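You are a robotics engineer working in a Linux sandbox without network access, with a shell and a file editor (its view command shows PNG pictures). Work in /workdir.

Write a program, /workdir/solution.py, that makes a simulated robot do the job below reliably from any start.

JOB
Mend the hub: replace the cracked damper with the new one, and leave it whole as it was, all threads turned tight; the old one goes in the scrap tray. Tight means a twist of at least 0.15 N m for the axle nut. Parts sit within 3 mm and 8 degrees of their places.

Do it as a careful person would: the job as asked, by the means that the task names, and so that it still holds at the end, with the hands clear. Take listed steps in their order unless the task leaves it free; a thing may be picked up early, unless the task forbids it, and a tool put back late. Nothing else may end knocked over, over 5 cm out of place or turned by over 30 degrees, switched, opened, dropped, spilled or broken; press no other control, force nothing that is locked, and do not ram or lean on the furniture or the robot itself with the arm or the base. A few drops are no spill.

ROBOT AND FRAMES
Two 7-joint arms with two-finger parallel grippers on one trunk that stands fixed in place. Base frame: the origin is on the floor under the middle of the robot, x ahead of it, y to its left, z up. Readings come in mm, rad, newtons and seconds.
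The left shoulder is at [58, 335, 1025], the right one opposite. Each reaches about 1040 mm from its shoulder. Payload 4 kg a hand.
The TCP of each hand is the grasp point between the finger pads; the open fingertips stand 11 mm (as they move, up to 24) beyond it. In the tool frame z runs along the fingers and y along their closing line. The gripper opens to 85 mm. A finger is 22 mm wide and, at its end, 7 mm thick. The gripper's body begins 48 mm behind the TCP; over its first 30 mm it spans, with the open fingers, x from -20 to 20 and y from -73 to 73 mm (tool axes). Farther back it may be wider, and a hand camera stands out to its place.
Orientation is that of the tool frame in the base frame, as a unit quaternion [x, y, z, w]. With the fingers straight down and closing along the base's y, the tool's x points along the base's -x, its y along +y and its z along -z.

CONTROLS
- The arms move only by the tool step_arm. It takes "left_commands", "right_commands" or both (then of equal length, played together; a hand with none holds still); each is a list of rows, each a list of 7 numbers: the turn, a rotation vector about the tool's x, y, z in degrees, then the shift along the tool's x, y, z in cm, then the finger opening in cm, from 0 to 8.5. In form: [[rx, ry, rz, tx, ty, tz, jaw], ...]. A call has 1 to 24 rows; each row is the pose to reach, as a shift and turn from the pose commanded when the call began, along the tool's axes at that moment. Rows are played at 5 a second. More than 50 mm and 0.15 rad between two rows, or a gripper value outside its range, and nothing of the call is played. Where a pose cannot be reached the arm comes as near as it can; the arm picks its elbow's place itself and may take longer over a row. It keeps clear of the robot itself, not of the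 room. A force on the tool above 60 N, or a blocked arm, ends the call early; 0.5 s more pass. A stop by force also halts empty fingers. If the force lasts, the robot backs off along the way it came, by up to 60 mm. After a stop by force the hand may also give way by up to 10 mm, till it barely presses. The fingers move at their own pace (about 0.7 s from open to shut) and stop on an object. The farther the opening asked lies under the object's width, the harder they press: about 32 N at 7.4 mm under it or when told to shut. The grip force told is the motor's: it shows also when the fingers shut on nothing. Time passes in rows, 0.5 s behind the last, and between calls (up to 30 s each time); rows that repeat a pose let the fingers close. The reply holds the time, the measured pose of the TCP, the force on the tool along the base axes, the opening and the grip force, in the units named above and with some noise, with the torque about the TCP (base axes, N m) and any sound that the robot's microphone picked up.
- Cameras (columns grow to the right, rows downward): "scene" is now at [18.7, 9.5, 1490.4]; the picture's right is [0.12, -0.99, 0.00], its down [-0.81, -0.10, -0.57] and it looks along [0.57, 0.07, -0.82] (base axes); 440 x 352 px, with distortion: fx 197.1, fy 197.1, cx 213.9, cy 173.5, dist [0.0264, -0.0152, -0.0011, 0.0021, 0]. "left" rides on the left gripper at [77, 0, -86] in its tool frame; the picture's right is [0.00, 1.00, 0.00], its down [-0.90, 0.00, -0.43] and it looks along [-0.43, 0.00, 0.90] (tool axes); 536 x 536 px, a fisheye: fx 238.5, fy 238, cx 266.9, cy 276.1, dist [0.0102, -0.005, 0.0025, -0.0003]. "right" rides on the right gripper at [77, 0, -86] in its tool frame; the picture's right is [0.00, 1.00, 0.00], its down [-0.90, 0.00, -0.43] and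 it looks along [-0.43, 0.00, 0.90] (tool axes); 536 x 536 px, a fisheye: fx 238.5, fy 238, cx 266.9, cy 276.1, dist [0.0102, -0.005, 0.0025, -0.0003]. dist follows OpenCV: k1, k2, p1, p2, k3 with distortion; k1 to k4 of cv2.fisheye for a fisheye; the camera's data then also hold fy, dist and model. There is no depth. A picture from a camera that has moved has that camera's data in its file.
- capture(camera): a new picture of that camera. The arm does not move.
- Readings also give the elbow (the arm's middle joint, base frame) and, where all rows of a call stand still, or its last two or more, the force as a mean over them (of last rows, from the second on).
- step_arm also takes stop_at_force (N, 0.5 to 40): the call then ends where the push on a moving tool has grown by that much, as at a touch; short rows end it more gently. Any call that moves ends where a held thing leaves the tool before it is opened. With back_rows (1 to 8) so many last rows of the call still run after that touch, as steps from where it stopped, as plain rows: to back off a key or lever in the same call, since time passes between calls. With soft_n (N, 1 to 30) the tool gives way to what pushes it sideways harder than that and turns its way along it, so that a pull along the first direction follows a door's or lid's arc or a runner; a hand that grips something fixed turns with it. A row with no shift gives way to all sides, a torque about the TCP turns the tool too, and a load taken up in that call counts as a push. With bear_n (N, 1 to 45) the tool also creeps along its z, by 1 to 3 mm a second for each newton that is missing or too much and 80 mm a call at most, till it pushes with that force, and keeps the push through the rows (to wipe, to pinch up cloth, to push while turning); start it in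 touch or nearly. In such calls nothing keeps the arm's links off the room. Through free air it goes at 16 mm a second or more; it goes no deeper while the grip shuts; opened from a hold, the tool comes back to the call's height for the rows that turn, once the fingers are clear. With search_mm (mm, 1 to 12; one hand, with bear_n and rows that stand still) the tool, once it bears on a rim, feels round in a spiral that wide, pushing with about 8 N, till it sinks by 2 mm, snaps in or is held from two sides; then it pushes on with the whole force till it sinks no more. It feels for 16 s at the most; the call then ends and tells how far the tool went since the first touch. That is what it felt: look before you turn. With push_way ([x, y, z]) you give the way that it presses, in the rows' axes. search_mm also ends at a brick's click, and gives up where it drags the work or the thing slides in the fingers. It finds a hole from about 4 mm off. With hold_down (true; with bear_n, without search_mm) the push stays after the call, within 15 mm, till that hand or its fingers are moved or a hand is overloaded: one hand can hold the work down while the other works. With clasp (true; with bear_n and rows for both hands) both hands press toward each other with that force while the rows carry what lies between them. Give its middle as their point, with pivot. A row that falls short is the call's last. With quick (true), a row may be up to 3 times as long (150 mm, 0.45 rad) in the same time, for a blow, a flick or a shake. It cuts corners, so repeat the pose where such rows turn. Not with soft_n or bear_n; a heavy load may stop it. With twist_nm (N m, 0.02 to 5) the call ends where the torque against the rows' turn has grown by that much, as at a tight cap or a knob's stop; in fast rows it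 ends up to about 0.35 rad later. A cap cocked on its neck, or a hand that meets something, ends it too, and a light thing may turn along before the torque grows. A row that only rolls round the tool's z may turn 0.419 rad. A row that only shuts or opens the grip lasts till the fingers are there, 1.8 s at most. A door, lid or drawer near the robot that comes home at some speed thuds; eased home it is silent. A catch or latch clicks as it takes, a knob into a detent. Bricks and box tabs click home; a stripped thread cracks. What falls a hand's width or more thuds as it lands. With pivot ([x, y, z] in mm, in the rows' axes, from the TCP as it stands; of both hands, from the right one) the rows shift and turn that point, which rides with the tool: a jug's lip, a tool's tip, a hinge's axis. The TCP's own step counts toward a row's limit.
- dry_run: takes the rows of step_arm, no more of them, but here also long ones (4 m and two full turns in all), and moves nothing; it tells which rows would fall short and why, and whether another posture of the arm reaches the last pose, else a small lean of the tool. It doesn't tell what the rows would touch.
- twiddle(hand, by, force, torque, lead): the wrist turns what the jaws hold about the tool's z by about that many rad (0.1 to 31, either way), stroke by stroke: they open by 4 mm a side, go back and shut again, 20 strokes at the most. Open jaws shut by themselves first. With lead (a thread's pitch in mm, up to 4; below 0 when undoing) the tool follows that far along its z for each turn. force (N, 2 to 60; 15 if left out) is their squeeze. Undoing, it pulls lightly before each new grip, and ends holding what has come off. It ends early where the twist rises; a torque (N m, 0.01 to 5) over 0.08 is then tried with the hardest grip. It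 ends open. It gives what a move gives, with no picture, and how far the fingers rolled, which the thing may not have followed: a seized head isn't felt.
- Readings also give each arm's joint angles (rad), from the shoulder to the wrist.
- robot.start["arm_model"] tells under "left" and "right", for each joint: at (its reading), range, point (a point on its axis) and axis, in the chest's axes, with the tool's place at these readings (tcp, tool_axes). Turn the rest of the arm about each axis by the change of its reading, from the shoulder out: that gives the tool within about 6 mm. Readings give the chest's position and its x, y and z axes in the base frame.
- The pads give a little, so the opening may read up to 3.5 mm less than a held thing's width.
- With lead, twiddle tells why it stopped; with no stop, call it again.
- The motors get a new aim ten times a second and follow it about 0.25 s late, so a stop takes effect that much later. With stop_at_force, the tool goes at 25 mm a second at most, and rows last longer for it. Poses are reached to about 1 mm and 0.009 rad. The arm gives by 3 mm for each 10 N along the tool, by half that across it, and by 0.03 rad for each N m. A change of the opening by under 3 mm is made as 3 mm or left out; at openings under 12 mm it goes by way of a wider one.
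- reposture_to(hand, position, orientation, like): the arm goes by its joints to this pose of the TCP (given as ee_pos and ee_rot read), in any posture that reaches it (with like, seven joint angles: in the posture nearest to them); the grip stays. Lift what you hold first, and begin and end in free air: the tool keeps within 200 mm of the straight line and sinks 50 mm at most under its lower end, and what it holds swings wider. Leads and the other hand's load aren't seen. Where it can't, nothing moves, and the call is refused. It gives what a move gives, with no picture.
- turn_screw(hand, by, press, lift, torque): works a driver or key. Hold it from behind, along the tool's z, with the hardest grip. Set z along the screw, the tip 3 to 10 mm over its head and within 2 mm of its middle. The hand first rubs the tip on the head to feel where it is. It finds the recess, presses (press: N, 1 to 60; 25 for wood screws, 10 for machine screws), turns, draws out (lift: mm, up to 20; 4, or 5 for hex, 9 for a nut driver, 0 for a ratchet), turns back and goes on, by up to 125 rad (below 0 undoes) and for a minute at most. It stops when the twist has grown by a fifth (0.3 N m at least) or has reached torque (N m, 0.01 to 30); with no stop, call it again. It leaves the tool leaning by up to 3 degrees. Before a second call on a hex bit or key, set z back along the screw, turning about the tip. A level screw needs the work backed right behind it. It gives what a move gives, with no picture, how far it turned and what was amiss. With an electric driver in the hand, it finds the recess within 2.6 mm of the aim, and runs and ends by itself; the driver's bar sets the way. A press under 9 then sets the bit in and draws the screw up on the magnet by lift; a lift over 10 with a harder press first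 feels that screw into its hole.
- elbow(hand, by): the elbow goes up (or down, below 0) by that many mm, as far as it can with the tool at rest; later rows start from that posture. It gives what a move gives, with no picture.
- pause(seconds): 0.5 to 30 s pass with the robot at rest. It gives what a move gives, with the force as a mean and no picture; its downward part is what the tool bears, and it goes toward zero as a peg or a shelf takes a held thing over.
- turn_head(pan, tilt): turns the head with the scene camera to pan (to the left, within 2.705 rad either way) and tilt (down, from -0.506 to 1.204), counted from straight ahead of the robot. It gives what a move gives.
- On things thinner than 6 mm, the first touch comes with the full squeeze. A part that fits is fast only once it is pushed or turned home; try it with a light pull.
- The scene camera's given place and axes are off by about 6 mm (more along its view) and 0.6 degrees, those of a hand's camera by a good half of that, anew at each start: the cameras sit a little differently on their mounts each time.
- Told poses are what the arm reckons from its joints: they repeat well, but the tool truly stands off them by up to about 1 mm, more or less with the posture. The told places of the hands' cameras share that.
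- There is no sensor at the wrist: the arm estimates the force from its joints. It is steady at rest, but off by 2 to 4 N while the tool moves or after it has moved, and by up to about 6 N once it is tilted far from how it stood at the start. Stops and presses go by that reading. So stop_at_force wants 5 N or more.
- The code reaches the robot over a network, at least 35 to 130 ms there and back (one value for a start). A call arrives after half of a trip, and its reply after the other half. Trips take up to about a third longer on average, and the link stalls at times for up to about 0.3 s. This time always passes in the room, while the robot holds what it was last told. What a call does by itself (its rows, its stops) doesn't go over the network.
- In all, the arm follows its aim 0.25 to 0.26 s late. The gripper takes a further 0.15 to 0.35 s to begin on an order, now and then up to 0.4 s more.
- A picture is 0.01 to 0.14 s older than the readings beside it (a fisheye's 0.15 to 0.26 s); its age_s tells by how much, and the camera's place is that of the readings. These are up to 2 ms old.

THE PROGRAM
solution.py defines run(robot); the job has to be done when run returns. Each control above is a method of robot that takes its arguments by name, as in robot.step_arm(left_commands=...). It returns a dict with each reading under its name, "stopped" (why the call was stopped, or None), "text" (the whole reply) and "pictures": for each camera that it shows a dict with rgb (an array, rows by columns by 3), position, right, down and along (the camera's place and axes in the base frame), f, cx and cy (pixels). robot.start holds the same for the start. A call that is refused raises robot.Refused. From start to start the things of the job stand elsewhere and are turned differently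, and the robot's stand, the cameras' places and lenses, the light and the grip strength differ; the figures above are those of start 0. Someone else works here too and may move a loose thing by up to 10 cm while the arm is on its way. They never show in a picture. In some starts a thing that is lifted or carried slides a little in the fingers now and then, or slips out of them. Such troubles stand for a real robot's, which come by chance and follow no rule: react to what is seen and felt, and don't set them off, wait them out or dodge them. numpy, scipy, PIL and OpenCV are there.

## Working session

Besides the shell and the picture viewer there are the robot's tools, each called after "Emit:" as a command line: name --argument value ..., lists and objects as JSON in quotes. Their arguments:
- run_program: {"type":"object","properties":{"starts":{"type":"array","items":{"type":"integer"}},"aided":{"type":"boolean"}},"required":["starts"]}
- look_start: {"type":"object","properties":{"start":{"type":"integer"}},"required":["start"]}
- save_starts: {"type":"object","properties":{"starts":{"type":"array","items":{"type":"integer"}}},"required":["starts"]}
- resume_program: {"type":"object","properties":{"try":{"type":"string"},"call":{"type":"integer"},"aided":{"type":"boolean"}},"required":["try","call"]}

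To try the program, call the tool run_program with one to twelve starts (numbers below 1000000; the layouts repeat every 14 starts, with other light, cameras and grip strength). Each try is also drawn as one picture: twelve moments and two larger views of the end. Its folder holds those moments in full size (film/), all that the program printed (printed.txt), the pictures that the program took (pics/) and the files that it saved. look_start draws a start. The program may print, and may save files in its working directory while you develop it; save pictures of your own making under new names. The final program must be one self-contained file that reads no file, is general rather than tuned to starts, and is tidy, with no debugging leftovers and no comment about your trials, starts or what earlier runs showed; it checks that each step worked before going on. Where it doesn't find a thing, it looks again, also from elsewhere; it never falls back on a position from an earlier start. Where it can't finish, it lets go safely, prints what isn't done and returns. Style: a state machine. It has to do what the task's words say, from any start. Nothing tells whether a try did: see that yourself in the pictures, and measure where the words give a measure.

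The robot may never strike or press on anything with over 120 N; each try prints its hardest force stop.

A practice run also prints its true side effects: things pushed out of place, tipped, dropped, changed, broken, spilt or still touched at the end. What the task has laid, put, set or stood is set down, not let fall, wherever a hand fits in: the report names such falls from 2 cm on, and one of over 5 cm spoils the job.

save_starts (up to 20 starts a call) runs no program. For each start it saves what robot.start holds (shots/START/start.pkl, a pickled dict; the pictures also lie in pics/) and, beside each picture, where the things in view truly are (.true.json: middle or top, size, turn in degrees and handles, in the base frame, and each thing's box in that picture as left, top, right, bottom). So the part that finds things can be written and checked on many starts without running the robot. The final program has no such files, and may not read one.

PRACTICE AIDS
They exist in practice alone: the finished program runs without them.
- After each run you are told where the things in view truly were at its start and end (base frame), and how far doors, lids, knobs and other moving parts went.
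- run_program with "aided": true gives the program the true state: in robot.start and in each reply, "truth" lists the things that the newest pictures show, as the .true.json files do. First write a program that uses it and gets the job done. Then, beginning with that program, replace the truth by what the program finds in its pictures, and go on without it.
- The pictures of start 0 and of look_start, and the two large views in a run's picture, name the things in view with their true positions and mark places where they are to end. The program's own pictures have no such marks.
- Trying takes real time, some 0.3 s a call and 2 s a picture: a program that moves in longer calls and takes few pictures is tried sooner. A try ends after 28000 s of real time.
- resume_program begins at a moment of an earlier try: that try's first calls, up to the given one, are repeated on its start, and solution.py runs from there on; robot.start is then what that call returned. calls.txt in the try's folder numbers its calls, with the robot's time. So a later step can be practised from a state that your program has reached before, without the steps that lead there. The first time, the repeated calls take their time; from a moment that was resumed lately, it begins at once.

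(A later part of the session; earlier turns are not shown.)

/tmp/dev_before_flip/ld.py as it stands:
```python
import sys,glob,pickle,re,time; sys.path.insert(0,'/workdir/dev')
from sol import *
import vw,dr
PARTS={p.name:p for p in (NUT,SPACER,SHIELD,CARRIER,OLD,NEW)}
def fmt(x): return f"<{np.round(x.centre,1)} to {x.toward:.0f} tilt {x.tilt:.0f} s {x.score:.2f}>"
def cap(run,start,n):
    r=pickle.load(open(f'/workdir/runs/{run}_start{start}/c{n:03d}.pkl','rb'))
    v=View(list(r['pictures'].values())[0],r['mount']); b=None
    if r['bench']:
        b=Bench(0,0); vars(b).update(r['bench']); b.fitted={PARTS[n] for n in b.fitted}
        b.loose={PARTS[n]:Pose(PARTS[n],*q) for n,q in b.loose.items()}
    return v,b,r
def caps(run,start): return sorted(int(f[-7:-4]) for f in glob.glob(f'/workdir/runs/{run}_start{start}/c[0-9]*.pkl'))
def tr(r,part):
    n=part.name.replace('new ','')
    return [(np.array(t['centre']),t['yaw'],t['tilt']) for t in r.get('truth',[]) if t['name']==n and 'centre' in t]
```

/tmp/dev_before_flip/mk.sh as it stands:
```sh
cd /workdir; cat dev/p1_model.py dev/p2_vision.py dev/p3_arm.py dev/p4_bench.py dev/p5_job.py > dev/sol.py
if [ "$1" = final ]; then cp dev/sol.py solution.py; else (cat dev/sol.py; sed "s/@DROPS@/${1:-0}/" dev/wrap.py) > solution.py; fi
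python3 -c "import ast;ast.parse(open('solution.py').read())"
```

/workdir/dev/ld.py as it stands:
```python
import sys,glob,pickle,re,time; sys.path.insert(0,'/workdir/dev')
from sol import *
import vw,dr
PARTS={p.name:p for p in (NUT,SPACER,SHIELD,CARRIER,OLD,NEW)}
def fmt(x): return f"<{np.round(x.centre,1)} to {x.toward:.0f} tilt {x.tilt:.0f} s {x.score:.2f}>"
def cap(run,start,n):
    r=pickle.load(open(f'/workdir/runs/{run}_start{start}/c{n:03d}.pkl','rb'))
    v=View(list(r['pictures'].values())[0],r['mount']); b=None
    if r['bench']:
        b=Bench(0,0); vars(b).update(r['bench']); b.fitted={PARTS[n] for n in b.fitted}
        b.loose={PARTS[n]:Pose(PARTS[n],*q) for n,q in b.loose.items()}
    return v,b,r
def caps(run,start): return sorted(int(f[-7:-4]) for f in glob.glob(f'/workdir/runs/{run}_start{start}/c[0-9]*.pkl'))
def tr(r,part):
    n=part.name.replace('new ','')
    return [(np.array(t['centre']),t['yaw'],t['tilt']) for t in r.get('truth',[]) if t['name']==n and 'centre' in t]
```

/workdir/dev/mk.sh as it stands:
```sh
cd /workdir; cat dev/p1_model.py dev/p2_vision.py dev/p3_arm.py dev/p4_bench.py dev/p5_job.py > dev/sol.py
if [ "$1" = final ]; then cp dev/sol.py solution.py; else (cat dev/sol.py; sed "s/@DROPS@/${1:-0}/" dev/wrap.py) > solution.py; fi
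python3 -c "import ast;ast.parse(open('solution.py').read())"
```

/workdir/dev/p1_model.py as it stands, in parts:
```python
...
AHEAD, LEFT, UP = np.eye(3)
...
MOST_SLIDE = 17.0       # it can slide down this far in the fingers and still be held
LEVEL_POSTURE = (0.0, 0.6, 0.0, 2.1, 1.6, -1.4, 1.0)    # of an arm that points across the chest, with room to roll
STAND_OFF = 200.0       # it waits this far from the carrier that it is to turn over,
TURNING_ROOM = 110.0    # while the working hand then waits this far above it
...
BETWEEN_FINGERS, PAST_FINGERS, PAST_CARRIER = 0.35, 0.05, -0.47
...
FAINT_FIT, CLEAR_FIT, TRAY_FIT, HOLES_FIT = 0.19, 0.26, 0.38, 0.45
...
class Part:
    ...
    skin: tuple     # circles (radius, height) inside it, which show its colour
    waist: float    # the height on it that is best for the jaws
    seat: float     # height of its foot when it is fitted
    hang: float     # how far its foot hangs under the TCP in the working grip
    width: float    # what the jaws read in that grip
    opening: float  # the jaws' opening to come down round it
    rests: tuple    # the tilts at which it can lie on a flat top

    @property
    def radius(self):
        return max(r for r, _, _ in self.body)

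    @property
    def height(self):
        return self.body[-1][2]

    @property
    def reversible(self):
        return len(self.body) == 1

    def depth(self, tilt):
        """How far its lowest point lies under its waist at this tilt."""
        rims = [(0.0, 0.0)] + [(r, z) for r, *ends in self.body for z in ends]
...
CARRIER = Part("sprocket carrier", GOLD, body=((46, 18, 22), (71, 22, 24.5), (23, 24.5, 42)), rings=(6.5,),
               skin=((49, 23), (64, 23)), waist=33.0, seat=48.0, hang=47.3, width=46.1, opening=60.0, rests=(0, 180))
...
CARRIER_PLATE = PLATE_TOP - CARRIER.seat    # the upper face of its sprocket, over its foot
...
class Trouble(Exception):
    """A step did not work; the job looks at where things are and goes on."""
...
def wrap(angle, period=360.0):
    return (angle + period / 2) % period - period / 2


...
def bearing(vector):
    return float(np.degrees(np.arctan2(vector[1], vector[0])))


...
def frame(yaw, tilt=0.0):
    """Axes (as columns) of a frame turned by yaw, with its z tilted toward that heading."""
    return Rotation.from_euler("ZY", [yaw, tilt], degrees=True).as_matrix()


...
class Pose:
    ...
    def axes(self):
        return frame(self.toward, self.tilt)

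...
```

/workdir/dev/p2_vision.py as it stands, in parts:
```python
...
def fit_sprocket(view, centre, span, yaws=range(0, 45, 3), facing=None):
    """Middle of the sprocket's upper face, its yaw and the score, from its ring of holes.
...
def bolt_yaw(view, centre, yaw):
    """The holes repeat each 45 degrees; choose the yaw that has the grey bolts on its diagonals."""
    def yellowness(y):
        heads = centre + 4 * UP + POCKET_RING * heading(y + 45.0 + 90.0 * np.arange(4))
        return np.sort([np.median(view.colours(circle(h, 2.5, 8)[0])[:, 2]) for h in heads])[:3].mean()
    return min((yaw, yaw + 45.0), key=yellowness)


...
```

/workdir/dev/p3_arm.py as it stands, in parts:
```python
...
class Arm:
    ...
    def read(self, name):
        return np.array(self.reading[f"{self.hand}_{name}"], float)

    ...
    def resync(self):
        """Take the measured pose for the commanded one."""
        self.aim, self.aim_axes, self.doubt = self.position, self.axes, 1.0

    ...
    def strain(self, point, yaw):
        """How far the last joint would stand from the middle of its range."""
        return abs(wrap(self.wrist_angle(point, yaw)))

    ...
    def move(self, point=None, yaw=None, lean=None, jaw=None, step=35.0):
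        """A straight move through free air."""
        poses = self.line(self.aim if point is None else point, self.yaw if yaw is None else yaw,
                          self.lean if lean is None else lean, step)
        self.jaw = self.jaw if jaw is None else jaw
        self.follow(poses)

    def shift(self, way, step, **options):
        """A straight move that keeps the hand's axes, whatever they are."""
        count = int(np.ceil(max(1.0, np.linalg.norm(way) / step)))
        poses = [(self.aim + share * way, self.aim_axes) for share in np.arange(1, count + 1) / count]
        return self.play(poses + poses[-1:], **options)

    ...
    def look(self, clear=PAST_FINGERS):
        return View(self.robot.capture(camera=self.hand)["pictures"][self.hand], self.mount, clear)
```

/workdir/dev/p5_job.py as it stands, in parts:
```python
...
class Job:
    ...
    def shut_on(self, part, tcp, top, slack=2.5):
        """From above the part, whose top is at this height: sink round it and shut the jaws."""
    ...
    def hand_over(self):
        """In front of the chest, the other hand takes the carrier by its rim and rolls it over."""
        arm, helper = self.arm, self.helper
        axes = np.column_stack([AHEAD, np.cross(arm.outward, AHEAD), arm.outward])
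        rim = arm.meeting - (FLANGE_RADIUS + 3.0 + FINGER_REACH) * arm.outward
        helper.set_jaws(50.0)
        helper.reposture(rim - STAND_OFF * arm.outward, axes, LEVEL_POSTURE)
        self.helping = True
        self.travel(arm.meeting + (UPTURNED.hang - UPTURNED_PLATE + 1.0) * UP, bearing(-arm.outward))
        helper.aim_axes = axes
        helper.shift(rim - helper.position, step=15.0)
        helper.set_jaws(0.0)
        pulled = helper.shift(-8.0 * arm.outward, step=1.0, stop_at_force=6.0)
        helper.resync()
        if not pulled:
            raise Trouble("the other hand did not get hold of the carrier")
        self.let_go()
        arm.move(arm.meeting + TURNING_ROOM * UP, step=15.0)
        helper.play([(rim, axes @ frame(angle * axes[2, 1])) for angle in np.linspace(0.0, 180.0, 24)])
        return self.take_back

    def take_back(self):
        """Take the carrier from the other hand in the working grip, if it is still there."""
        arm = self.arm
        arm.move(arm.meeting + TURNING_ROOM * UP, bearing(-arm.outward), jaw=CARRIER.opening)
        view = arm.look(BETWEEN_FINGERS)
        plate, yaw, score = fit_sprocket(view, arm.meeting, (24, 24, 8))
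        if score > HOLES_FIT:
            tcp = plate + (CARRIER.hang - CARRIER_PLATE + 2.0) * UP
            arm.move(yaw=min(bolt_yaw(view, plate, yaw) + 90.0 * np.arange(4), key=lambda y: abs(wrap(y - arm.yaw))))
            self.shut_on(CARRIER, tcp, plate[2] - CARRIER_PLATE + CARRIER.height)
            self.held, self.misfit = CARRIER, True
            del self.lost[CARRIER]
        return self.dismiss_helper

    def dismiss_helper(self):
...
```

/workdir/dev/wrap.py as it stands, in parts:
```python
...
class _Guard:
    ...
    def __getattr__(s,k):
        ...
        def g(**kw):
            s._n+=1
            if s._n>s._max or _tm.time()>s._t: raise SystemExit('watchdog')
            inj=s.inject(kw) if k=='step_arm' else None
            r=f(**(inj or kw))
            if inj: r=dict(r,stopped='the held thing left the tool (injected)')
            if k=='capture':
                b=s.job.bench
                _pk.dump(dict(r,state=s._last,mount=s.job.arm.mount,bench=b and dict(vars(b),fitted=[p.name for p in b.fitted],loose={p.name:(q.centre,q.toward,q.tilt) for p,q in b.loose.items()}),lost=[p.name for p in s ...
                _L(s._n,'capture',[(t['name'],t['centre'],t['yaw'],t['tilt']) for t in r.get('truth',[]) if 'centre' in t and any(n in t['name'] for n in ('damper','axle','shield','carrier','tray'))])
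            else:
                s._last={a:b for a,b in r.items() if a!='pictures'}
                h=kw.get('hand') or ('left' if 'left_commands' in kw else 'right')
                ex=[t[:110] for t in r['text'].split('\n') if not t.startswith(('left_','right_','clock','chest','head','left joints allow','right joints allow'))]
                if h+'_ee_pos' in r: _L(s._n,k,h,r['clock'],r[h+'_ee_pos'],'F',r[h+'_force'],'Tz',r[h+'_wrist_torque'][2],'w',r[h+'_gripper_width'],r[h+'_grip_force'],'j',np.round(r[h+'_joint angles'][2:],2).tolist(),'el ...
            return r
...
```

```bash
cd /workdir; for s in 0 13 11; do echo "--- $s"; sed -n '/== take_by_pins/,/== \(park\|leave\)/p' runs/035_start$s/log.txt | grep -v capture | cut -c1-190 | sed 's/step_arm //; s/stopped in row/stop/' | head -40 | tail -n +8; done | cut -c1-165
```

```text
--- 0
   . feel_down (780.90) -> 781.10 0.0s
104 right 422.0 [599.7, -252.5, 782.4] F [0.4, 1.4, 4.0] Tz -0.15 w 75.1 31.7 j [-0.24, 1.47, 0.24, 0.84, 0.7] el 1299.9 []
105 right 423.6 [599.0, -253.1, 801.0] F [1.0, 0.3, -6.0] Tz -0.13 w 75.1 31.8 j [-0.24, 1.46, 0.23, 0.88, 0.71] el 1310.2 []
   . lift (sprocket carrier) -> None 0.0s
== hand_over sprocket carrier 105
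106 left 424.9 [353.1, 385.1, 1149.5] F [0.3, -2.4, 0.1] Tz 0.05 w 50.5 0.3 j [-0.41, 1.55, -0.01, 1.61, 2.44] el 1445.1 []
107 reposture_to left 432.4 [403.4, 94.0, 1149.8] F [0.1, -2.5, -4.2] Tz -0.14 w 50.5 0.1 j [1.42, 2.14, -0.4, 0.5, 0.08] el 1154.1 []
108 right 435.6 [599.0, -253.2, 938.5] F [-0.5, -0.8, -5.8] Tz -0.07 w 75.1 31.5 j [-0.28, 1.3, 0.18, 1.21, 0.75] el 1358.0 []
109 right 440.8 [402.7, -179.3, 1172.0] F [1.0, -0.2, -6.0] Tz 0.02 w 75.1 31.7 j [0.11, 1.29, -0.01, 1.7, -1.97] el 1441.1 []
110 left 444.4 [402.7, -106.7, 1150.1] F [0.2, -3.8, -5.1] Tz -0.06 w 50.5 0.0 j [1.4, 2.1, -0.43, -0.04, 0.12] el 1141.9 []
111 left 445.9 [402.1, -106.8, 1149.4] F [-0.6, -4.4, -4.6] Tz -0.1 w 5.5 31.0 j [1.41, 2.1, -0.43, -0.04, 0.12] el 1142.9 []
112 left 448.0 [401.6, -103.3, 1149.9] F [-0.2, -4.0, -5.1] Tz -0.08 w 5.5 31.1 j [1.4, 2.1, -0.43, -0.04, 0.11] el 1144.0 ['stop 8 (left hand): the force on the too
113 right 449.1 [402.5, -176.1, 1172.9] F [0.5, 0.4, -0.2] Tz -0.09 w 84.7 0.1 j [0.11, 1.29, -0.02, 1.7, -1.97] el 1441.0 []
114 right 451.1 [402.6, -176.7, 1260.8] F [-0.2, -0.5, -0.1] Tz -0.09 w 84.7 0.1 j [0.12, 0.92, -0.04, 2.01, -1.96] el 1435.9 []
115 left 457.2 [403.2, -106.9, 1149.7] F [0.1, -4.4, -6.1] Tz -0.13 w 5.5 31.0 j [1.46, 2.09, 1.18, -0.07, 1.61] el 1172.0 []
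== take_back sprocket carrier 115
116 right 458.7 [402.6, -176.6, 1260.7] F [0.0, -0.5, 0.4] Tz 0.0 w 60.0 0.1 j [0.12, 0.92, -0.04, 2.01, -1.96] el 1435.9 []
   . fit_sprocket  -> ([ 410.8 -178.  1150.3], 8.40, 0.42) 1.4s
== dismiss_helper sprocket carrier 117
118 left 462.1 [403.4, -106.9, 1149.9] F [-0.3, -3.7, -5.6] Tz -0.06 w 29.9 0.0 j [1.48, 2.1, 1.18, -0.1, 1.62] el 1170.1 ['heard: thud, thud']
119 left 463.5 [402.6, -33.8, 1150.4] F [-0.3, -3.0, -5.7] Tz -0.13 w 29.9 0.0 j [1.24, 2.15, 1.12, 0.21, 1.74] el 1075.1 ['the left upper arm leant on something, up
PRINT dismiss_helper: stop 5 (left hand): the arm was blocked; the commanded pose is now the measured one
== recover sprocket carrier 119
== take_back sprocket carrier 119
120 right 464.4 [402.2, -177.2, 1260.8] F [0.4, -0.8, 0.3] Tz -0.09 w 60.0 0.1 j [0.12, 0.92, -0.04, 2.01, -1.96] el 1435.9 ['the left upper arm leant on something, 
   . fit_sprocket  -> ([ 392.3 -167.3 1154.4], 3.00, 0.22) 1.2s
== dismiss_helper sprocket carrier 121
122 left 466.4 [402.8, -33.7, 1150.6] F [-0.3, -3.1, -5.6] Tz -0.13 w 29.9 0.0 j [1.24, 2.15, 1.12, 0.22, 1.74] el 1075.1 ['the left upper arm leant on something, up
123 left 468.6 [404.7, -31.7, 1151.1] F [0.1, -3.5, -4.6] Tz -0.14 w 29.9 0.0 j [1.24, 2.15, 1.12, 0.21, 1.74] el 1068.0 ['the left upper arm leant on something, up 
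PRINT dismiss_helper: stop 2 (left hand): the arm was blocked (upper arm on something outside); the commanded pose is now the measured one
== recover sprocket carrier 123
== take_back sprocket carrier 123
124 right 470.2 [402.8, -177.1, 1260.1] F [-0.1, -1.5, 0.6] Tz -0.02 w 60.0 0.1 j [0.12, 0.92, -0.04, 2.01, -1.96] el 1434.9 ['the left upper arm leant on something,
--- 13
   . feel_down (781.00) -> 781.00 0.0s
101 right 420.5 [580.3, -266.2, 782.8] F [-2.9, -2.6, 5.5] Tz 0.11 w 75.2 35.4 j [-0.23, 1.55, 0.24, 0.79, 0.77] el 1312.0 []
102 right 422.1 [579.9, -266.4, 801.4] F [-1.6, -1.8, -7.0] Tz 0.17 w 75.2 34.6 j [-0.24, 1.54, 0.23, 0.83, 0.77] el 1321.2 []
   . lift (sprocket carrier) -> None 0.0s
== hand_over sprocket carrier 102
103 left 423.3 [355.7, 385.2, 1149.3] F [0.4, -1.0, -1.1] Tz -0.16 w 50.4 0.0 j [-0.07, 1.55, -0.0, 1.62, 2.39] el 1445.1 []
104 reposture_to left 431.1 [406.0, 125.9, 1175.4] F [2.9, 0.4, 1.8] Tz -0.66 w 50.4 0.1 j [1.34, 2.13, -0.39, 0.55, 0.18] el 1179.0 ['the left upper arm leant on so
105 right 434.3 [579.8, -266.3, 938.8] F [0.1, -1.3, -5.4] Tz 0.18 w 75.2 35.2 j [-0.28, 1.38, 0.18, 1.17, 0.82] el 1369.9 ['the left upper arm leant on something, u
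106 right 439.5 [397.4, -180.0, 1172.5] F [-1.5, -1.2, -4.8] Tz -0.02 w 75.2 35.3 j [0.09, 1.31, -0.01, 1.7, -1.97] el 1442.0 ['hardest press of base, trunk or arm s
107 left 441.8 [409.9, 126.2, 1175.6] F [1.7, 1.4, 0.1] Tz -0.61 w 50.4 0.0 j [1.33, 2.14, -0.38, 0.52, 0.2] el 1178.9 ['the left upper arm leant on something, up to
PRINT hand_over: stop 3 (left hand): the arm was blocked (upper arm on something outside); the commanded pose is now the measured one
== recover sprocket carrier 107
== dismiss_helper sprocket carrier 107
108 left 443.0 [409.9, 129.3, 1176.3] F [3.7, 2.2, 0.2] Tz -0.75 w 30.4 0.2 j [1.34, 2.13, -0.38, 0.54, 0.2] el 1178.0 ['the left upper arm leant on something, up to
109 left 444.1 [416.7, 121.7, 1176.5] F [2.8, 1.4, -0.9] Tz -0.5 w 30.4 0.2 j [1.33, 2.15, -0.39, 0.48, 0.2] el 1178.0 ['the left upper arm leant on something, up to
PRINT dismiss_helper: stop 3 (left hand): the arm was blocked (upper arm on something outside); the commanded pose is now the measured one
== recover sprocket carrier 109
== dismiss_helper sprocket carrier 109
110 left 444.9 [417.6, 122.2, 1176.7] F [2.5, 2.0, 0.5] Tz -0.58 w 30.4 0.1 j [1.33, 2.14, -0.39, 0.48, 0.2] el 1178.0 ['the left upper arm leant on something, up to
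111 left 446.0 [426.7, 120.5, 1175.9] F [2.3, 2.2, -0.4] Tz -0.5 w 30.4 0.1 j [1.33, 2.16, -0.4, 0.42, 0.21] el 1178.1 ['the left upper arm leant on something, up to
PRINT dismiss_helper: stop 3 (left hand): the arm was blocked (upper arm on something outside); the commanded pose is now the measured one
== recover sprocket carrier 111
== dismiss_helper sprocket carrier 111
112 left 446.8 [426.5, 120.4, 1175.8] F [2.3, 2.2, -0.4] Tz -0.49 w 30.4 0.0 j [1.33, 2.16, -0.4, 0.42, 0.21] el 1178.1 ['the left upper arm leant on something, up t
113 left 447.6 [428.6, 120.6, 1175.0] F [2.0, 2.0, -0.2] Tz -0.43 w 30.4 0.1 j [1.33, 2.16, -0.4, 0.41, 0.21] el 1178.0 ['the left upper arm leant on something, up t
PRINT dismiss_helper: stop 2 (left hand): the arm was blocked (upper arm on something outside); the commanded pose is now the measured one
== recover sprocket carrier 113
== dismiss_helper sprocket carrier 113
114 left 448.4 [428.6, 120.6, 1175.0] F [2.1, 2.1, -0.2] Tz -0.45 w 30.4 0.2 j [1.33, 2.16, -0.4, 0.41, 0.21] el 1178.0 ['the left upper arm leant on something, up t
115 left 449.3 [431.1, 121.1, 1175.2] F [3.4, 1.6, 0.0] Tz -0.67 w 30.4 0.1 j [1.33, 2.16, -0.4, 0.4, 0.21] el 1178.0 ['the left upper arm leant on something, up to 
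PRINT dismiss_helper: stop 2 (left hand): the arm was blocked (upper arm on something outside); the commanded pose is now the measured one
== recover sprocket carrier 115
== dismiss_helper sprocket carrier 115
--- 11
   . feel_down (780.80) -> 780.90 0.0s
104 left 418.2 [573.2, 425.6, 782.7] F [0.8, 2.1, 3.2] Tz 0.05 w 75.2 38.1 j [0.25, 1.58, -0.26, 0.79, -0.28] el 1314.1 []
105 left 419.8 [572.4, 425.3, 800.6] F [1.2, 0.5, -7.0] Tz -0.09 w 75.2 37.3 j [0.26, 1.57, -0.25, 0.83, -0.28] el 1323.9 []
   . lift (sprocket carrier) -> None 0.0s
== hand_over sprocket carrier 105
106 right 421.2 [359.1, -383.3, 1149.8] F [0.3, -1.8, -0.3] Tz -0.07 w 50.4 0.0 j [0.42, 1.56, 0.02, 1.61, 2.25] el 1445.1 []
107 reposture_to right 428.2 [398.9, -92.3, 1149.7] F [-0.1, -0.2, 0.7] Tz -0.17 w 50.4 0.1 j [1.41, 2.16, -0.41, 0.49, 0.09] el 1156.9 []
108 left 431.4 [572.0, 425.7, 938.0] F [2.0, 0.3, -7.1] Tz 0.1 w 75.2 37.9 j [0.3, 1.41, -0.18, 1.16, -0.34] el 1371.8 []
109 left 435.4 [398.7, 180.2, 1171.1] F [1.0, -0.5, -7.4] Tz 0.1 w 75.2 37.7 j [0.32, 1.32, -0.04, 1.69, -1.93] el 1441.9 []
110 right 439.1 [399.7, 106.9, 1149.6] F [1.4, 0.9, 1.1] Tz 0.12 w 50.4 0.1 j [1.4, 2.11, -0.44, -0.06, 0.13] el 1142.0 []
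111 right 441.0 [399.5, 107.0, 1149.6] F [1.6, -1.2, 1.7] Tz 0.05 w 5.6 36.9 j [1.4, 2.11, -0.44, -0.06, 0.13] el 1143.2 []
112 right 443.2 [399.3, 103.4, 1150.2] F [0.0, 0.7, 2.1] Tz -0.14 w 5.6 36.8 j [1.4, 2.11, -0.45, -0.06, 0.13] el 1146.0 ['stop 8 (right hand): the force on the tool
113 left 444.4 [398.6, 177.5, 1172.5] F [1.1, 2.0, -1.0] Tz 0.09 w 85.2 0.0 j [0.32, 1.31, -0.05, 1.7, -1.93] el 1441.9 []
114 left 446.4 [398.3, 178.2, 1260.4] F [1.1, 0.2, -1.6] Tz -0.12 w 85.2 0.1 j [0.33, 0.94, -0.08, 2.0, -1.92] el 1437.1 []
115 right 452.5 [399.2, 107.7, 1149.9] F [-1.4, -0.7, 0.3] Tz -0.46 w 5.6 36.8 j [1.48, 2.1, 1.15, -0.1, 1.62] el 1180.0 []
== take_back sprocket carrier 115
116 left 453.5 [398.3, 178.2, 1260.3] F [0.3, 1.2, -1.6] Tz -0.04 w 60.4 0.2 j [0.33, 0.94, -0.08, 2.0, -1.92] el 1437.1 []
   . fit_sprocket  -> ([ 405.7  179.8 1149.4], 39.70, 0.57) 1.2s
118 left 456.8 [398.6, 178.1, 1260.3] F [1.4, 0.9, -1.7] Tz -0.01 w 60.4 0.1 j [0.42, 0.94, -0.1, 2.01, -2.59] el 1436.0 []
119 left 458.4 [404.7, 177.6, 1196.6] F [1.8, 0.0, -0.5] Tz 0.16 w 60.4 0.1 j [0.4, 1.21, -0.07, 1.78, -2.6] el 1440.0 []
120 left 461.0 [405.2, 177.5, 1174.3] F [0.9, 0.9, -1.0] Tz 0.17 w 60.4 0.2 j [0.39, 1.29, -0.06, 1.71, -2.6] el 1439.8 []
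   . feel_down (1174.20) -> 1174.30 0.0s
121 left 462.8 [405.5, 177.8, 1174.7] F [2.5, 2.5, -0.6] Tz 0.03 w 46.0 37.7 j [0.39, 1.29, -0.06, 1.71, -2.61] el 1439.8 []
== dismiss_helper sprocket carrier 121
122 right 464.7 [399.7, 107.5, 1150.2] F [-0.5, 1.2, 1.2] Tz -0.27 w 30.0 0.1 j [1.48, 2.1, 1.16, -0.11, 1.64] el 1173.1 []
123 right 467.1 [399.8, -90.6, 1147.9] F [0.7, 0.7, 2.3] Tz 0.06 w 30.0 0.1 j [0.95, 2.15, 0.88, 0.66, 1.96] el 957.9 []
124 reposture_to right 474.1 [358.8, -383.7, 1149.4] F [0.3, 0.6, 1.2] Tz -0.22 w 30.0 0.1 j [0.09, 1.56, 0.0, 1.61, 0.01] el 1444.8 []
== park sprocket carrier 124
```

View /workdir/runs/035_start0/film.png

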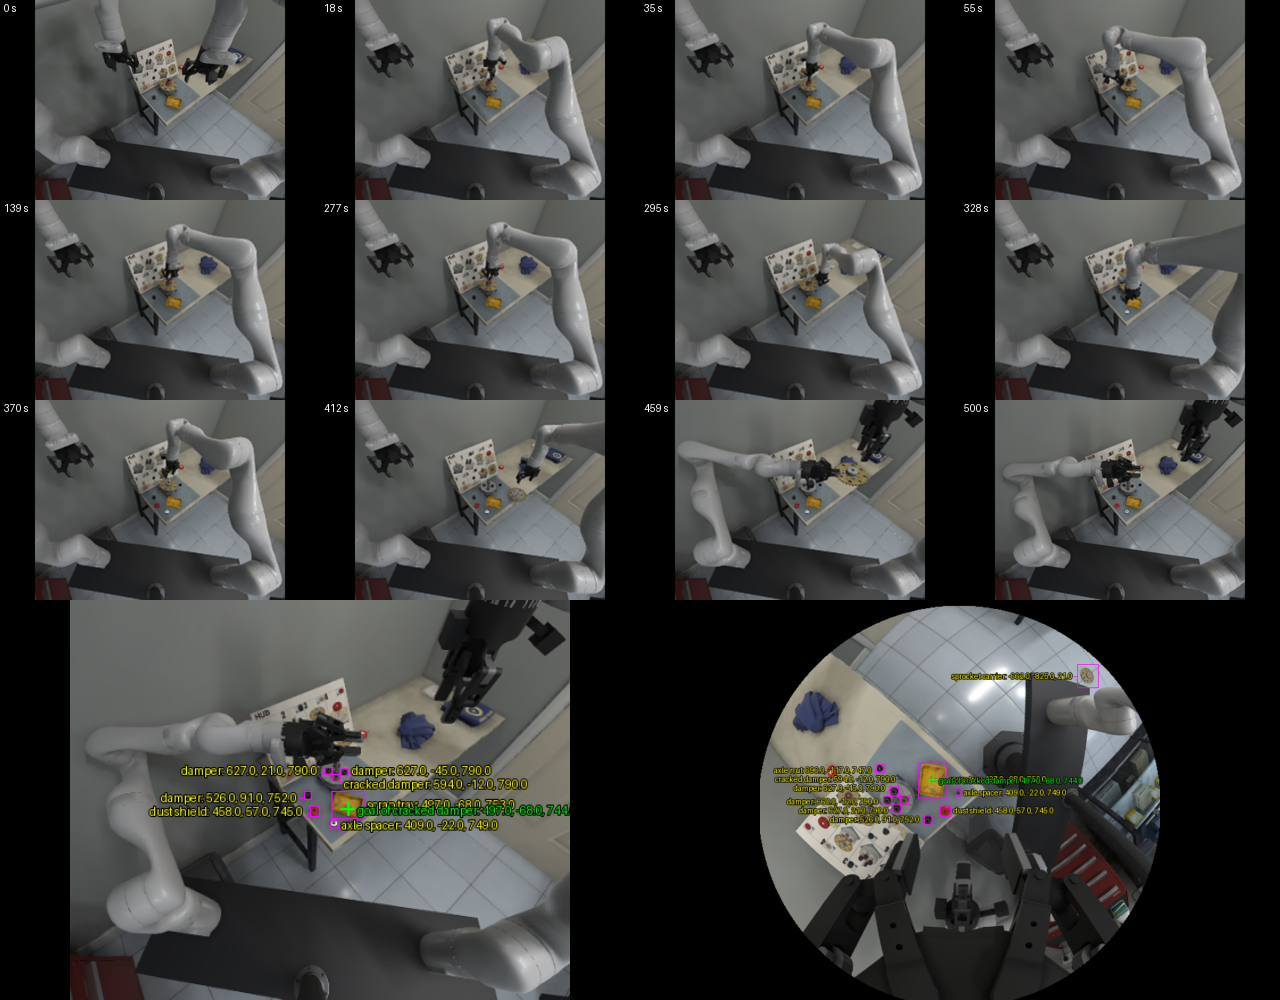

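```bash
cd /workdir; sed -n '/== measure_hub/,/== undo/p' runs/035_start0/log.txt | grep -o " w [0-9.]* [0-9.]*" | sed -n '4,8p' | tr '\n' ';'; python3 - <<'E'
def sub(p,old,new):
    s=open(p).read(); assert s.count(old)==1,(p,old); open(p,'w').write(s.replace(old,new))
P1,P2,P3,P4,P5=[f'dev/{n}.py' for n in('p1_model','p2_vision','p3_arm','p4_bench','p5_job')]
sub(P1,"(0.0, 0.6, 0.0, 2.1, 1.6, -1.4, 1.0)","(0.1, 0.6, 0.0, 2.2, -1.7, 1.5, 1.1)")
sub(P1,"STAND_OFF = 200.0 ","STAND_OFF = 120.0 ")
sub(P5,"""        pulled = helper.shift(-8.0 * arm.outward, step=1.0, stop_at_force=6.0)
        helper.resync()
        if not pulled:
""","""        if not helper.pinching:
""")
sub(P5,"frame(angle * axes[2, 1])","frame(-angle * axes[2, 1])")
sub(P5,"""        arm.move(arm.meeting + TURNING_ROOM * UP, bearing(-arm.outward), jaw=CARRIER.opening)
        view = arm.look(BETWEEN_FINGERS)
        plate, yaw, score = fit_sprocket(view, arm.meeting, (24, 24, 8))
        if score > HOLES_FIT:
            tcp = plate + (CARRIER.hang - CARRIER_PLATE + 2.0) * UP
            arm.move(yaw=min(bolt_yaw(view, plate, yaw) + 90.0 * np.arange(4), key=lambda y: abs(wrap(y - arm.yaw))))
            self.shut_on(CARRIER, tcp, plate[2] - CARRIER_PLATE + CARRIER.height)
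            self.held, self.misfit = CARRIER, True
            del self.lost[CARRIER]
        return self.dismiss_helper
""","""        if not self.helper.pinching:
            return self.dismiss_helper
        arm.move(arm.meeting + TURNING_ROOM * UP, bearing(-arm.outward), jaw=CARRIER.opening)
        view = arm.look(BETWEEN_FINGERS)
        plate, yaw, score = fit_sprocket(view, arm.meeting, (24, 24, 8))
        if score < CLEAR_FIT:
            raise Trouble("the carrier does not show in the other hand")
        yaws = arm.yaw + (bolt_yaw(view, plate, yaw) - arm.yaw) % 90.0 - np.array([0.0, 90.0])
        arm.move(yaw=min(yaws, key=lambda y: arm.strain(plate, y)))
        foot = plate - CARRIER_PLATE * UP
        self.shut_on(CARRIER, foot + (CARRIER.hang + 2.0) * UP, foot[2] + CARRIER.height)
        self.held, self.misfit = CARRIER, True
        del self.lost[CARRIER]
        return self.dismiss_helper
""")
sub(P3,'''    @property
    def yaw(self):''','''    @property
    def pinching(self):
        """Whether the jaws press on something as thin as the sprocket."""
        return self.read("grip_force") > 5.0 and 2.0 < self.width < 10.0

    @property
    def yaw(self):''')
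sub('dev/wrap.py',"'el',r[h+'_elbow'][2]","'el',np.round(r[h+'_elbow']).tolist()")
E
sh dev/mk.sh 90; python3 - <<'E'
import sys; sys.path.insert(0,'/workdir/dev')
from ld import *
from PIL import Image
ims=[]
for s in (0,11):
    v,b,r=cap('035',s,117); ims.append(v.picture['rgb'][100:500,70:470])
Image.fromarray(np.hstack(ims)).save('/tmp/t.png')
E
```

```text
 w 0.0 26.1; w 0.0 25.4; w 0.0 25.6; w 0.0 25.7; w 85.3 0.1;
```

View /tmp/t.png

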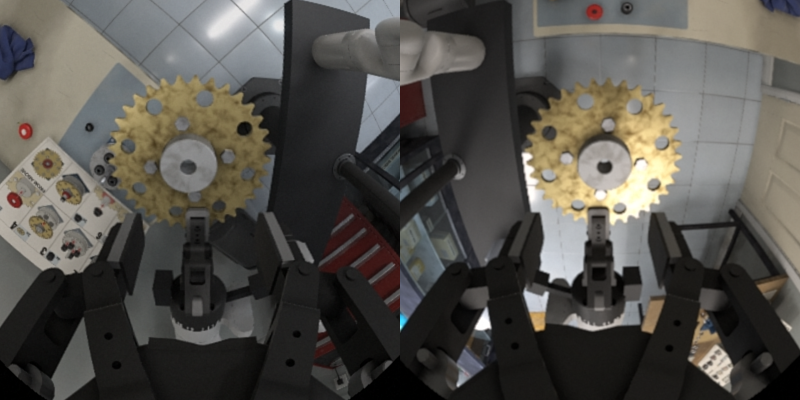

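Emit:
run_program --starts '[0,11,13]' --aided true

```text
start 0: the program ran to its end; ended at 524 s after 147 calls; force stops 0; side effects: none; picture: runs/036_start0/film.png
truly, at the start (base frame, mm): damper middle [526.0, 91.0, 752.0], turned -132.0 degrees; sprocket carrier middle [627.0, -12.0, 809.0], turned -45.0 degrees; dust shield middle [627.0, -12.0, 835.0], turned -45.0 degrees; axle spacer middle [627.0, -12.0, 850.0], turned -45.0 degrees; axle nut middle [627.0, -12.0, 866.0], turned -45.0 degrees; scrap tray top [497.0, -68.0, 744.0], turned 79.0 degrees; scrap tray middle [497.0, -68.0, 753.0], turned 79.0 degrees
truly, at the end (base frame, mm): damper middle [660.0, -12.0, 790.0], turned -45.0 degrees; damper middle [627.0, 21.0, 790.0], turned -45.0 degrees; damper middle [526.0, 91.0, 752.0], turned -132.0 degrees; damper middle [627.0, -45.0, 790.0], turned -45.0 degrees; sprocket carrier middle [610.0, -187.0, 761.0], turned 44.0 degrees; dust shield middle [457.0, 56.0, 745.0], turned -45.0 degrees; axle spacer middle [408.0, -23.0, 749.0], turned -45.0 degrees; axle nut middle [696.0, -116.0, 747.0], turned -120.0 degrees; cracked damper middle [594.0, -12.0, 790.0], turned -45.0 degrees; scrap tray top [497.0, -68.0, 744.0], turned 79.0 degrees; scrap tray middle [497.0, -68.0, 753.0], turned 79.0 degrees; leaflet middle [765.0, 119.0, 873.0], turned -47.0 degrees; red tape measure middle [928.0, -126.0, 749.0], turned -20.0 degrees
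inject 58
reached find_cracked
calls 147 real 265 surveys 2 rescues 0 drags 0 flips 1

start 11: the program ran to its end; ended at 518 s after 149 calls; force stops 0; side effects: none; picture: runs/036_start11/film.png
truly, at the start (base frame, mm): damper middle [468.0, 411.0, 752.0], turned 50.0 degrees; sprocket carrier middle [452.0, 585.0, 809.0], turned 0.0 degrees; dust shield middle [452.0, 585.0, 835.0], turned 0.0 degrees; axle spacer middle [452.0, 585.0, 850.0], turned 0.0 degrees; axle nut middle [452.0, 585.0, 866.0], turned 0.0 degrees; scrap tray top [326.0, 495.0, 744.0], turned 15.0 degrees; scrap tray middle [326.0, 495.0, 753.0], turned 15.0 degrees; leaflet middle [473.0, 794.0, 873.0], turned 0.0 degrees
truly, at the end (base frame, mm): damper middle [475.0, 608.0, 790.0], turned 0.0 degrees; damper middle [429.0, 608.0, 790.0], turned 0.0 degrees; damper middle [468.0, 411.0, 752.0], turned 50.0 degrees; damper middle [475.0, 562.0, 790.0], turned 0.0 degrees; sprocket carrier middle [574.0, 452.0, 761.0], turned 90.0 degrees; dust shield middle [389.0, 403.0, 745.0], turned -60.0 degrees; axle spacer middle [573.0, 629.0, 749.0], turned -45.0 degrees; axle nut middle [332.0, 617.0, 747.0], turned 46.0 degrees; cracked damper middle [429.0, 562.0, 790.0], turned 0.0 degrees; scrap tray top [326.0, 495.0, 744.0], turned 15.0 degrees; scrap tray middle [326.0, 495.0, 753.0], turned 15.0 degrees; red tape measure middle [745.0, 717.0, 749.0], turned 25.0 degrees; leaflet middle [473.0, 794.0, 873.0], turned 0.0 degrees; blue t-shirt middle [967.0, 580.0, 765.0], its own corners (two of the hem, then the upper outer ends) [[952.0, 542.0, 742.0], [1001.0, 583.0, 779.0], [1074.0, 602.0, 758.0], [862.0, 528.0, 741.0]], the middle of its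 top edge [1020.0, 700.0, 745.0], 22% lying open
inject 47
dismiss_helper: reposture_to was refused: it found no way there; nothing moved
reached find_cracked
calls 149 real 255 surveys 2 rescues 0 drags 0 flips 1

start 13: the program ran to its end; ended at 587 s after 176 calls; force stops 0; side effects: none; picture: runs/036_start13/film.png
truly, at the start (base frame, mm): damper middle [487.0, -214.0, 752.0], turned 45.0 degrees; sprocket carrier middle [556.0, -12.0, 809.0], turned -45.0 degrees; dust shield middle [556.0, -12.0, 835.0], turned -45.0 degrees; axle spacer middle [556.0, -12.0, 850.0], turned -45.0 degrees; axle nut middle [556.0, -12.0, 866.0], turned -45.0 degrees; scrap tray top [400.0, -19.0, 744.0], turned 121.0 degrees; leaflet middle [698.0, 117.0, 873.0], turned -43.0 degrees; scrap tray middle [400.0, -19.0, 753.0], turned 121.0 degrees
truly, at the end (base frame, mm): damper middle [589.0, -12.0, 790.0], turned -45.0 degrees; damper middle [556.0, 21.0, 790.0], turned -45.0 degrees; damper middle [487.0, -214.0, 752.0], turned 45.0 degrees; damper middle [557.0, -45.0, 790.0], turned -45.0 degrees; sprocket carrier middle [574.0, -174.0, 761.0], turned -45.0 degrees; dust shield middle [671.0, -85.0, 745.0], turned -90.0 degrees; axle spacer middle [471.0, -107.0, 749.0], turned -75.0 degrees; axle nut middle [486.0, 92.0, 747.0], turned 15.0 degrees; cracked damper middle [523.0, -12.0, 790.0], turned -45.0 degrees; scrap tray top [400.0, -19.0, 744.0], turned 121.0 degrees; scrap tray middle [400.0, -19.0, 753.0], turned 121.0 degrees; leaflet middle [698.0, 117.0, 873.0], turned -43.0 degrees; red tape measure middle [857.0, -126.0, 749.0], turned -20.0 degrees; blue t-shirt middle [917.0, -380.0, 765.0], its own corners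 (two of the hem, then the upper outer ends) [[880.0, -396.0, 742.0], [943.0, -402.0, 779.0], [1008.0, -440.0, 758.0], [806.0, -342.0, 741.0]], the middle of its top edge [1039.0, -333.0, 745.0], 22% lying open
inject 48
hand_over: reposture_to was refused: it found no way there; nothing moved
reached find_cracked
calls 176 real 303 surveys 3 rescues 0 drags 0 flips 2
```

```bash
cd /workdir && wc -l dev/p*.py && cat dev/mk.sh && cat dev/p3_arm.py
```

```text
  220 dev/p1_model.py
  200 dev/p2_vision.py
  232 dev/p3_arm.py
  311 dev/p4_bench.py
  708 dev/p5_job.py
 1671 total
cd /workdir; cat dev/p1_model.py dev/p2_vision.py dev/p3_arm.py dev/p4_bench.py dev/p5_job.py > dev/sol.py
if [ "$1" = final ]; then cp dev/sol.py solution.py; else (cat dev/sol.py; sed "s/@DROPS@/${1:-0}/" dev/wrap.py) > solution.py; fi
python3 -c "import ast;ast.parse(open('solution.py').read())"
# ---------------------------------------------------------------- one arm

def hand_axes(yaw, lean=0.0):
    return frame(yaw, lean) * [-1.0, 1.0, -1.0]


def fingertip_reach(opening):
    return FINGER_REACH - 13.0 * ((opening - 15.0) / 70.0) ** 2


def finger_points(opening, depth, *outs):
    ys = [side * (opening / 2 + out) for out in outs for side in (-1, 1)]
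    return grid((-FINGER_HALF, 0, FINGER_HALF), ys, (depth,))


def fingertips(opening):
    return finger_points(opening, fingertip_reach(opening), 0, 3.5, 7)


def hand_shape(opening):
    """Points on the hand and wrist behind the fingertips, in the tool's axes."""
    fingers = [finger_points(opening, *level) for level in ((8, 0, 9), (-2, 0, 14), (-22, 10, 21, 32))]
    body = grid((-20, 0, 20), np.linspace(-73, 73, 13), (-46,))
    camera = grid(np.linspace(40, 100, 6), np.linspace(-25, 25, 5), (-70, -110))
    wrist = [circle(depth * UP, 40.0 if depth > -140 else 47.0, 16)[0] for depth in np.arange(-80, -361, -20)]
    return np.vstack([*fingers, body, camera, *wrist])


class Arm:
    """Moves one hand to poses in the base frame, and keeps count of the pose commanded."""

    def __init__(self, robot, hand):
        self.robot, self.hand = robot, hand
        self.reading = robot.start
        self.mount = np.zeros(6)
        model = robot.start["arm_model"][hand]
        joints = np.array(model["point"])
        self.shoulder = np.array(robot.start["chest position"]) + joints[1]
        self.outward = LEFT * np.sign(self.shoulder[1])
        self.home = self.shoulder + 295.0 * AHEAD + 50.0 * self.outward + 125.0 * UP
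        self.meeting = self.shoulder + 340.0 * AHEAD - 155.0 * self.outward + 125.0 * UP
        self.length = np.linalg.norm(joints[3] - joints[1]) + np.linalg.norm(joints[5] - joints[3]) - 6.0
        self.tool_length = np.linalg.norm(model["tcp"] - joints[5])
        self.shoulder_sense = np.sign(np.dot(model["axis"][0], UP))
        self.wrist_sense = np.sign(np.dot(model["axis"][6], UP))
        self.jaw = self.width
        self.resync()

    def read(self, name):
        return np.array(self.reading[f"{self.hand}_{name}"], float)

    @property
    def position(self):
        return self.read("ee_pos")

    @property
    def axes(self):
        return Rotation.from_quat(self.read("ee_rot")).as_matrix()

    @property
    def width(self):
        return float(self.read("gripper_width"))

    @property
    def gripping(self):
        return self.read("grip_force") > 5.0 and self.width > 2 * AXLE_RADIUS + 2.0

    @property
    def pinching(self):
        """Whether the jaws press on something as thin as the sprocket."""
        return self.read("grip_force") > 5.0 and 2.0 < self.width < 10.0

    @property
    def yaw(self):
        return bearing(self.aim_axes[:, 1]) - 90.0

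    @property
    def lean(self):
        lean = np.degrees(np.arctan2(self.aim_axes[2, 0], -self.aim_axes[2, 2]))
        return 5.0 * round(lean / 5.0)

    def resync(self):
        """Take the measured pose for the commanded one."""
        self.aim, self.aim_axes, self.doubt = self.position, self.axes, 1.0

    def refine_aim(self):
        """In free air the readings scatter round the commanded pose; average them into it."""
        if np.linalg.norm(self.position - self.aim) > 4.0:
            self.resync()
            return
        gain = self.doubt / (self.doubt + 1)
        self.doubt = self.doubt * (1 - gain) + 0.01
        turn = Rotation.from_matrix(self.aim_axes.T @ self.axes).as_rotvec()
        self.aim = self.aim + gain * (self.position - self.aim)
        self.aim_axes = self.aim_axes @ Rotation.from_rotvec(gain * turn).as_matrix()

    def reach_centre(self, yaw=0.0, lean=0.0):
        """With the hand held so, the TCP stays in a ball of the arm's length round this point."""
        return self.shoulder + self.tool_length * hand_axes(yaw, lean)[:, 2]

    def spare_reach(self, points, yaw=0.0, lean=0.0):
        return self.length - np.linalg.norm(points - self.reach_centre(yaw, lean), axis=-1)

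    def within_reach(self, point, yaw=0.0, lean=0.0):
        """The point, drawn in at its height as far as the arm needs."""
        out = point - self.reach_centre(yaw, lean)
        radius = np.sqrt(max(self.length ** 2 - out[2] ** 2, 0.0))
        return point - at_height(out, 0.0) * max(0.0, 1 - radius / np.linalg.norm(out[:2]))

    def ceiling(self):
        """How high the hand gets if it goes straight up."""
        centre = self.reach_centre(self.yaw, self.lean)
        return centre[2] + np.sqrt(max(self.length ** 2 - level_distance(self.aim, centre) ** 2, 0.0))

    def wrist_angle(self, point, yaw):
        """About where the last joint would stand at that pose, if it turned there directly."""
        swing = wrap(bearing(point - self.shoulder) - bearing(self.aim - self.shoulder))
        return np.degrees(self.read("joint angles")[6]) + self.wrist_sense * (wrap(yaw - self.yaw) - swing)

    def strain(self, point, yaw):
        """How far the last joint would stand from the middle of its range."""
        return abs(wrap(self.wrist_angle(point, yaw)))

    def yaw_for_wrist(self, point, angle=0.0):
        return self.yaw + self.wrist_sense * (angle - self.wrist_angle(point, self.yaw))

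    def call(self, control, **arguments):
        try:
            self.reading = getattr(self.robot, control)(**arguments)
        except self.robot.Refused as refusal:
            raise Trouble(f"{control} was refused: {refusal}") from refusal
        return self.reading["stopped"] or ""

    def play(self, poses, **options):
        """Go through (point, axes) poses; True where a touch that was asked for ended it early."""
        for first in range(0, len(poses), 24):
            batch = poses[first:first + 24]
            rows = [[*Rotation.from_matrix(self.aim_axes.T @ axes).as_rotvec(degrees=True).tolist(),
                     *(self.aim_axes.T @ (point - self.aim) / 10).tolist(), min(self.jaw, WIDE_OPEN) / 10]
                    for point, axes in batch]
            stop = self.call("step_arm", **{f"{self.hand}_commands": rows}, **options)
            self.aim, self.aim_axes = batch[-1]
            if "out of reach" in self.reading["text"]:
                stop = f"the {self.hand} arm fell short"
            felt = "as much as was asked" in stop or ("bear_n" in options and "left the tool" not in stop)
            if stop and not felt:
                self.resync()
                raise Trouble(stop)
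            if stop:
                return True
        return False

    def line(self, point, yaw, lean, step):
        """The poses of a straight way from here; the wrist turns the way that its range allows."""
        turn, tip = wrap(yaw - self.yaw), lean - self.lean
        if abs(turn) > 1.0:
            wrist = self.wrist_angle(point, yaw)
            turn += self.wrist_sense * (wrap(wrist) - wrist)
        count = int(np.ceil(max(1.0, np.linalg.norm(point - self.aim) / step, np.hypot(turn / 7.0, tip / 4.0))))
        return [(self.aim + share * (point - self.aim), hand_axes(self.yaw + share * turn, self.lean + share * tip))
                for share in np.arange(count + 1) / count]

    def follow(self, poses):
        self.play(poses[1:] + poses[-1:])
        self.refine_aim()

    def move(self, point=None, yaw=None, lean=None, jaw=None, step=35.0):
        """A straight move through free air."""
        poses = self.line(self.aim if point is None else point, self.yaw if yaw is None else yaw,
                          self.lean if lean is None else lean, step)
        self.jaw = self.jaw if jaw is None else jaw
        self.follow(poses)

    def shift(self, way, step, **options):
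        """A straight move that keeps the hand's axes, whatever they are."""
        count = int(np.ceil(max(1.0, np.linalg.norm(way) / step)))
        poses = [(self.aim + share * way, self.aim_axes) for share in np.arange(1, count + 1) / count]
        return self.play(poses + poses[-1:], **options)

    def reposture(self, point, axes, like):
        self.call("reposture_to", hand=self.hand, position=point.tolist(), like=list(like),
                  orientation=Rotation.from_matrix(axes).as_quat().tolist())
        self.resync()

    def go_home(self):
        """With the fingers and the elbow as they are for work, and the shoulder and wrist in mid-range."""
        out = bearing(self.home - self.shoulder)
        like = (self.shoulder_sense * np.radians(out), 0.1, 0.0, 1.5, 0.0, 1.55, 0.0)
        self.reposture(self.home, hand_axes(out + 180.0), like)

    def feel_down(self, z, step=1.5):
        """Sink toward height z until something bears the hand; the height it came to."""
        target, previous = at_height(self.aim, z), np.inf
        for _ in range(4):
            if not self.shift(target - self.aim, step, stop_at_force=6.0):
                break
            height = self.position[2]
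            self.aim, self.doubt = at_height(target, height), max(self.doubt, 0.2)
            if previous - height < 0.6:
                break
            previous = height
        return self.position[2]

    def feel_for_hole(self, width):
        """Press lightly and spiral until what is held sinks."""
        self.play([(self.aim, self.aim_axes)] * 2, bear_n=8.0, search_mm=width)
        self.resync()
        return self.position[2]

    def wiggle(self):
        """Press lightly and turn to and fro, so that pins find their holes."""
        turns = [self.aim_axes @ frame(angle) for angle in (1, 2, 3, 4, 2, 0, -1, -2, -3, -4, -2, 0, 0)]
        self.play([(self.aim, axes) for axes in turns], bear_n=5.0)
        self.resync()
        return self.position[2]

    def set_jaws(self, opening):
        self.jaw = opening
        self.play([(self.aim, self.aim_axes)])

    def twiddle(self, sense, torque):
        """One round of turning the nut: why it stopped, and the turns that the fingers made."""
        stop = self.call("twiddle", hand=self.hand, by=31.0 * sense, force=25.0, torque=torque,
                         lead=THREAD_PITCH * sense)
        self.resync()
        self.jaw = 0.0 if self.gripping else self.width
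        return stop, abs(float(self.reading.get("fingers rolled", 0.0))) / (2 * np.pi)

    def look(self, clear=PAST_FINGERS):
        return View(self.robot.capture(camera=self.hand)["pictures"][self.hand], self.mount, clear)
```

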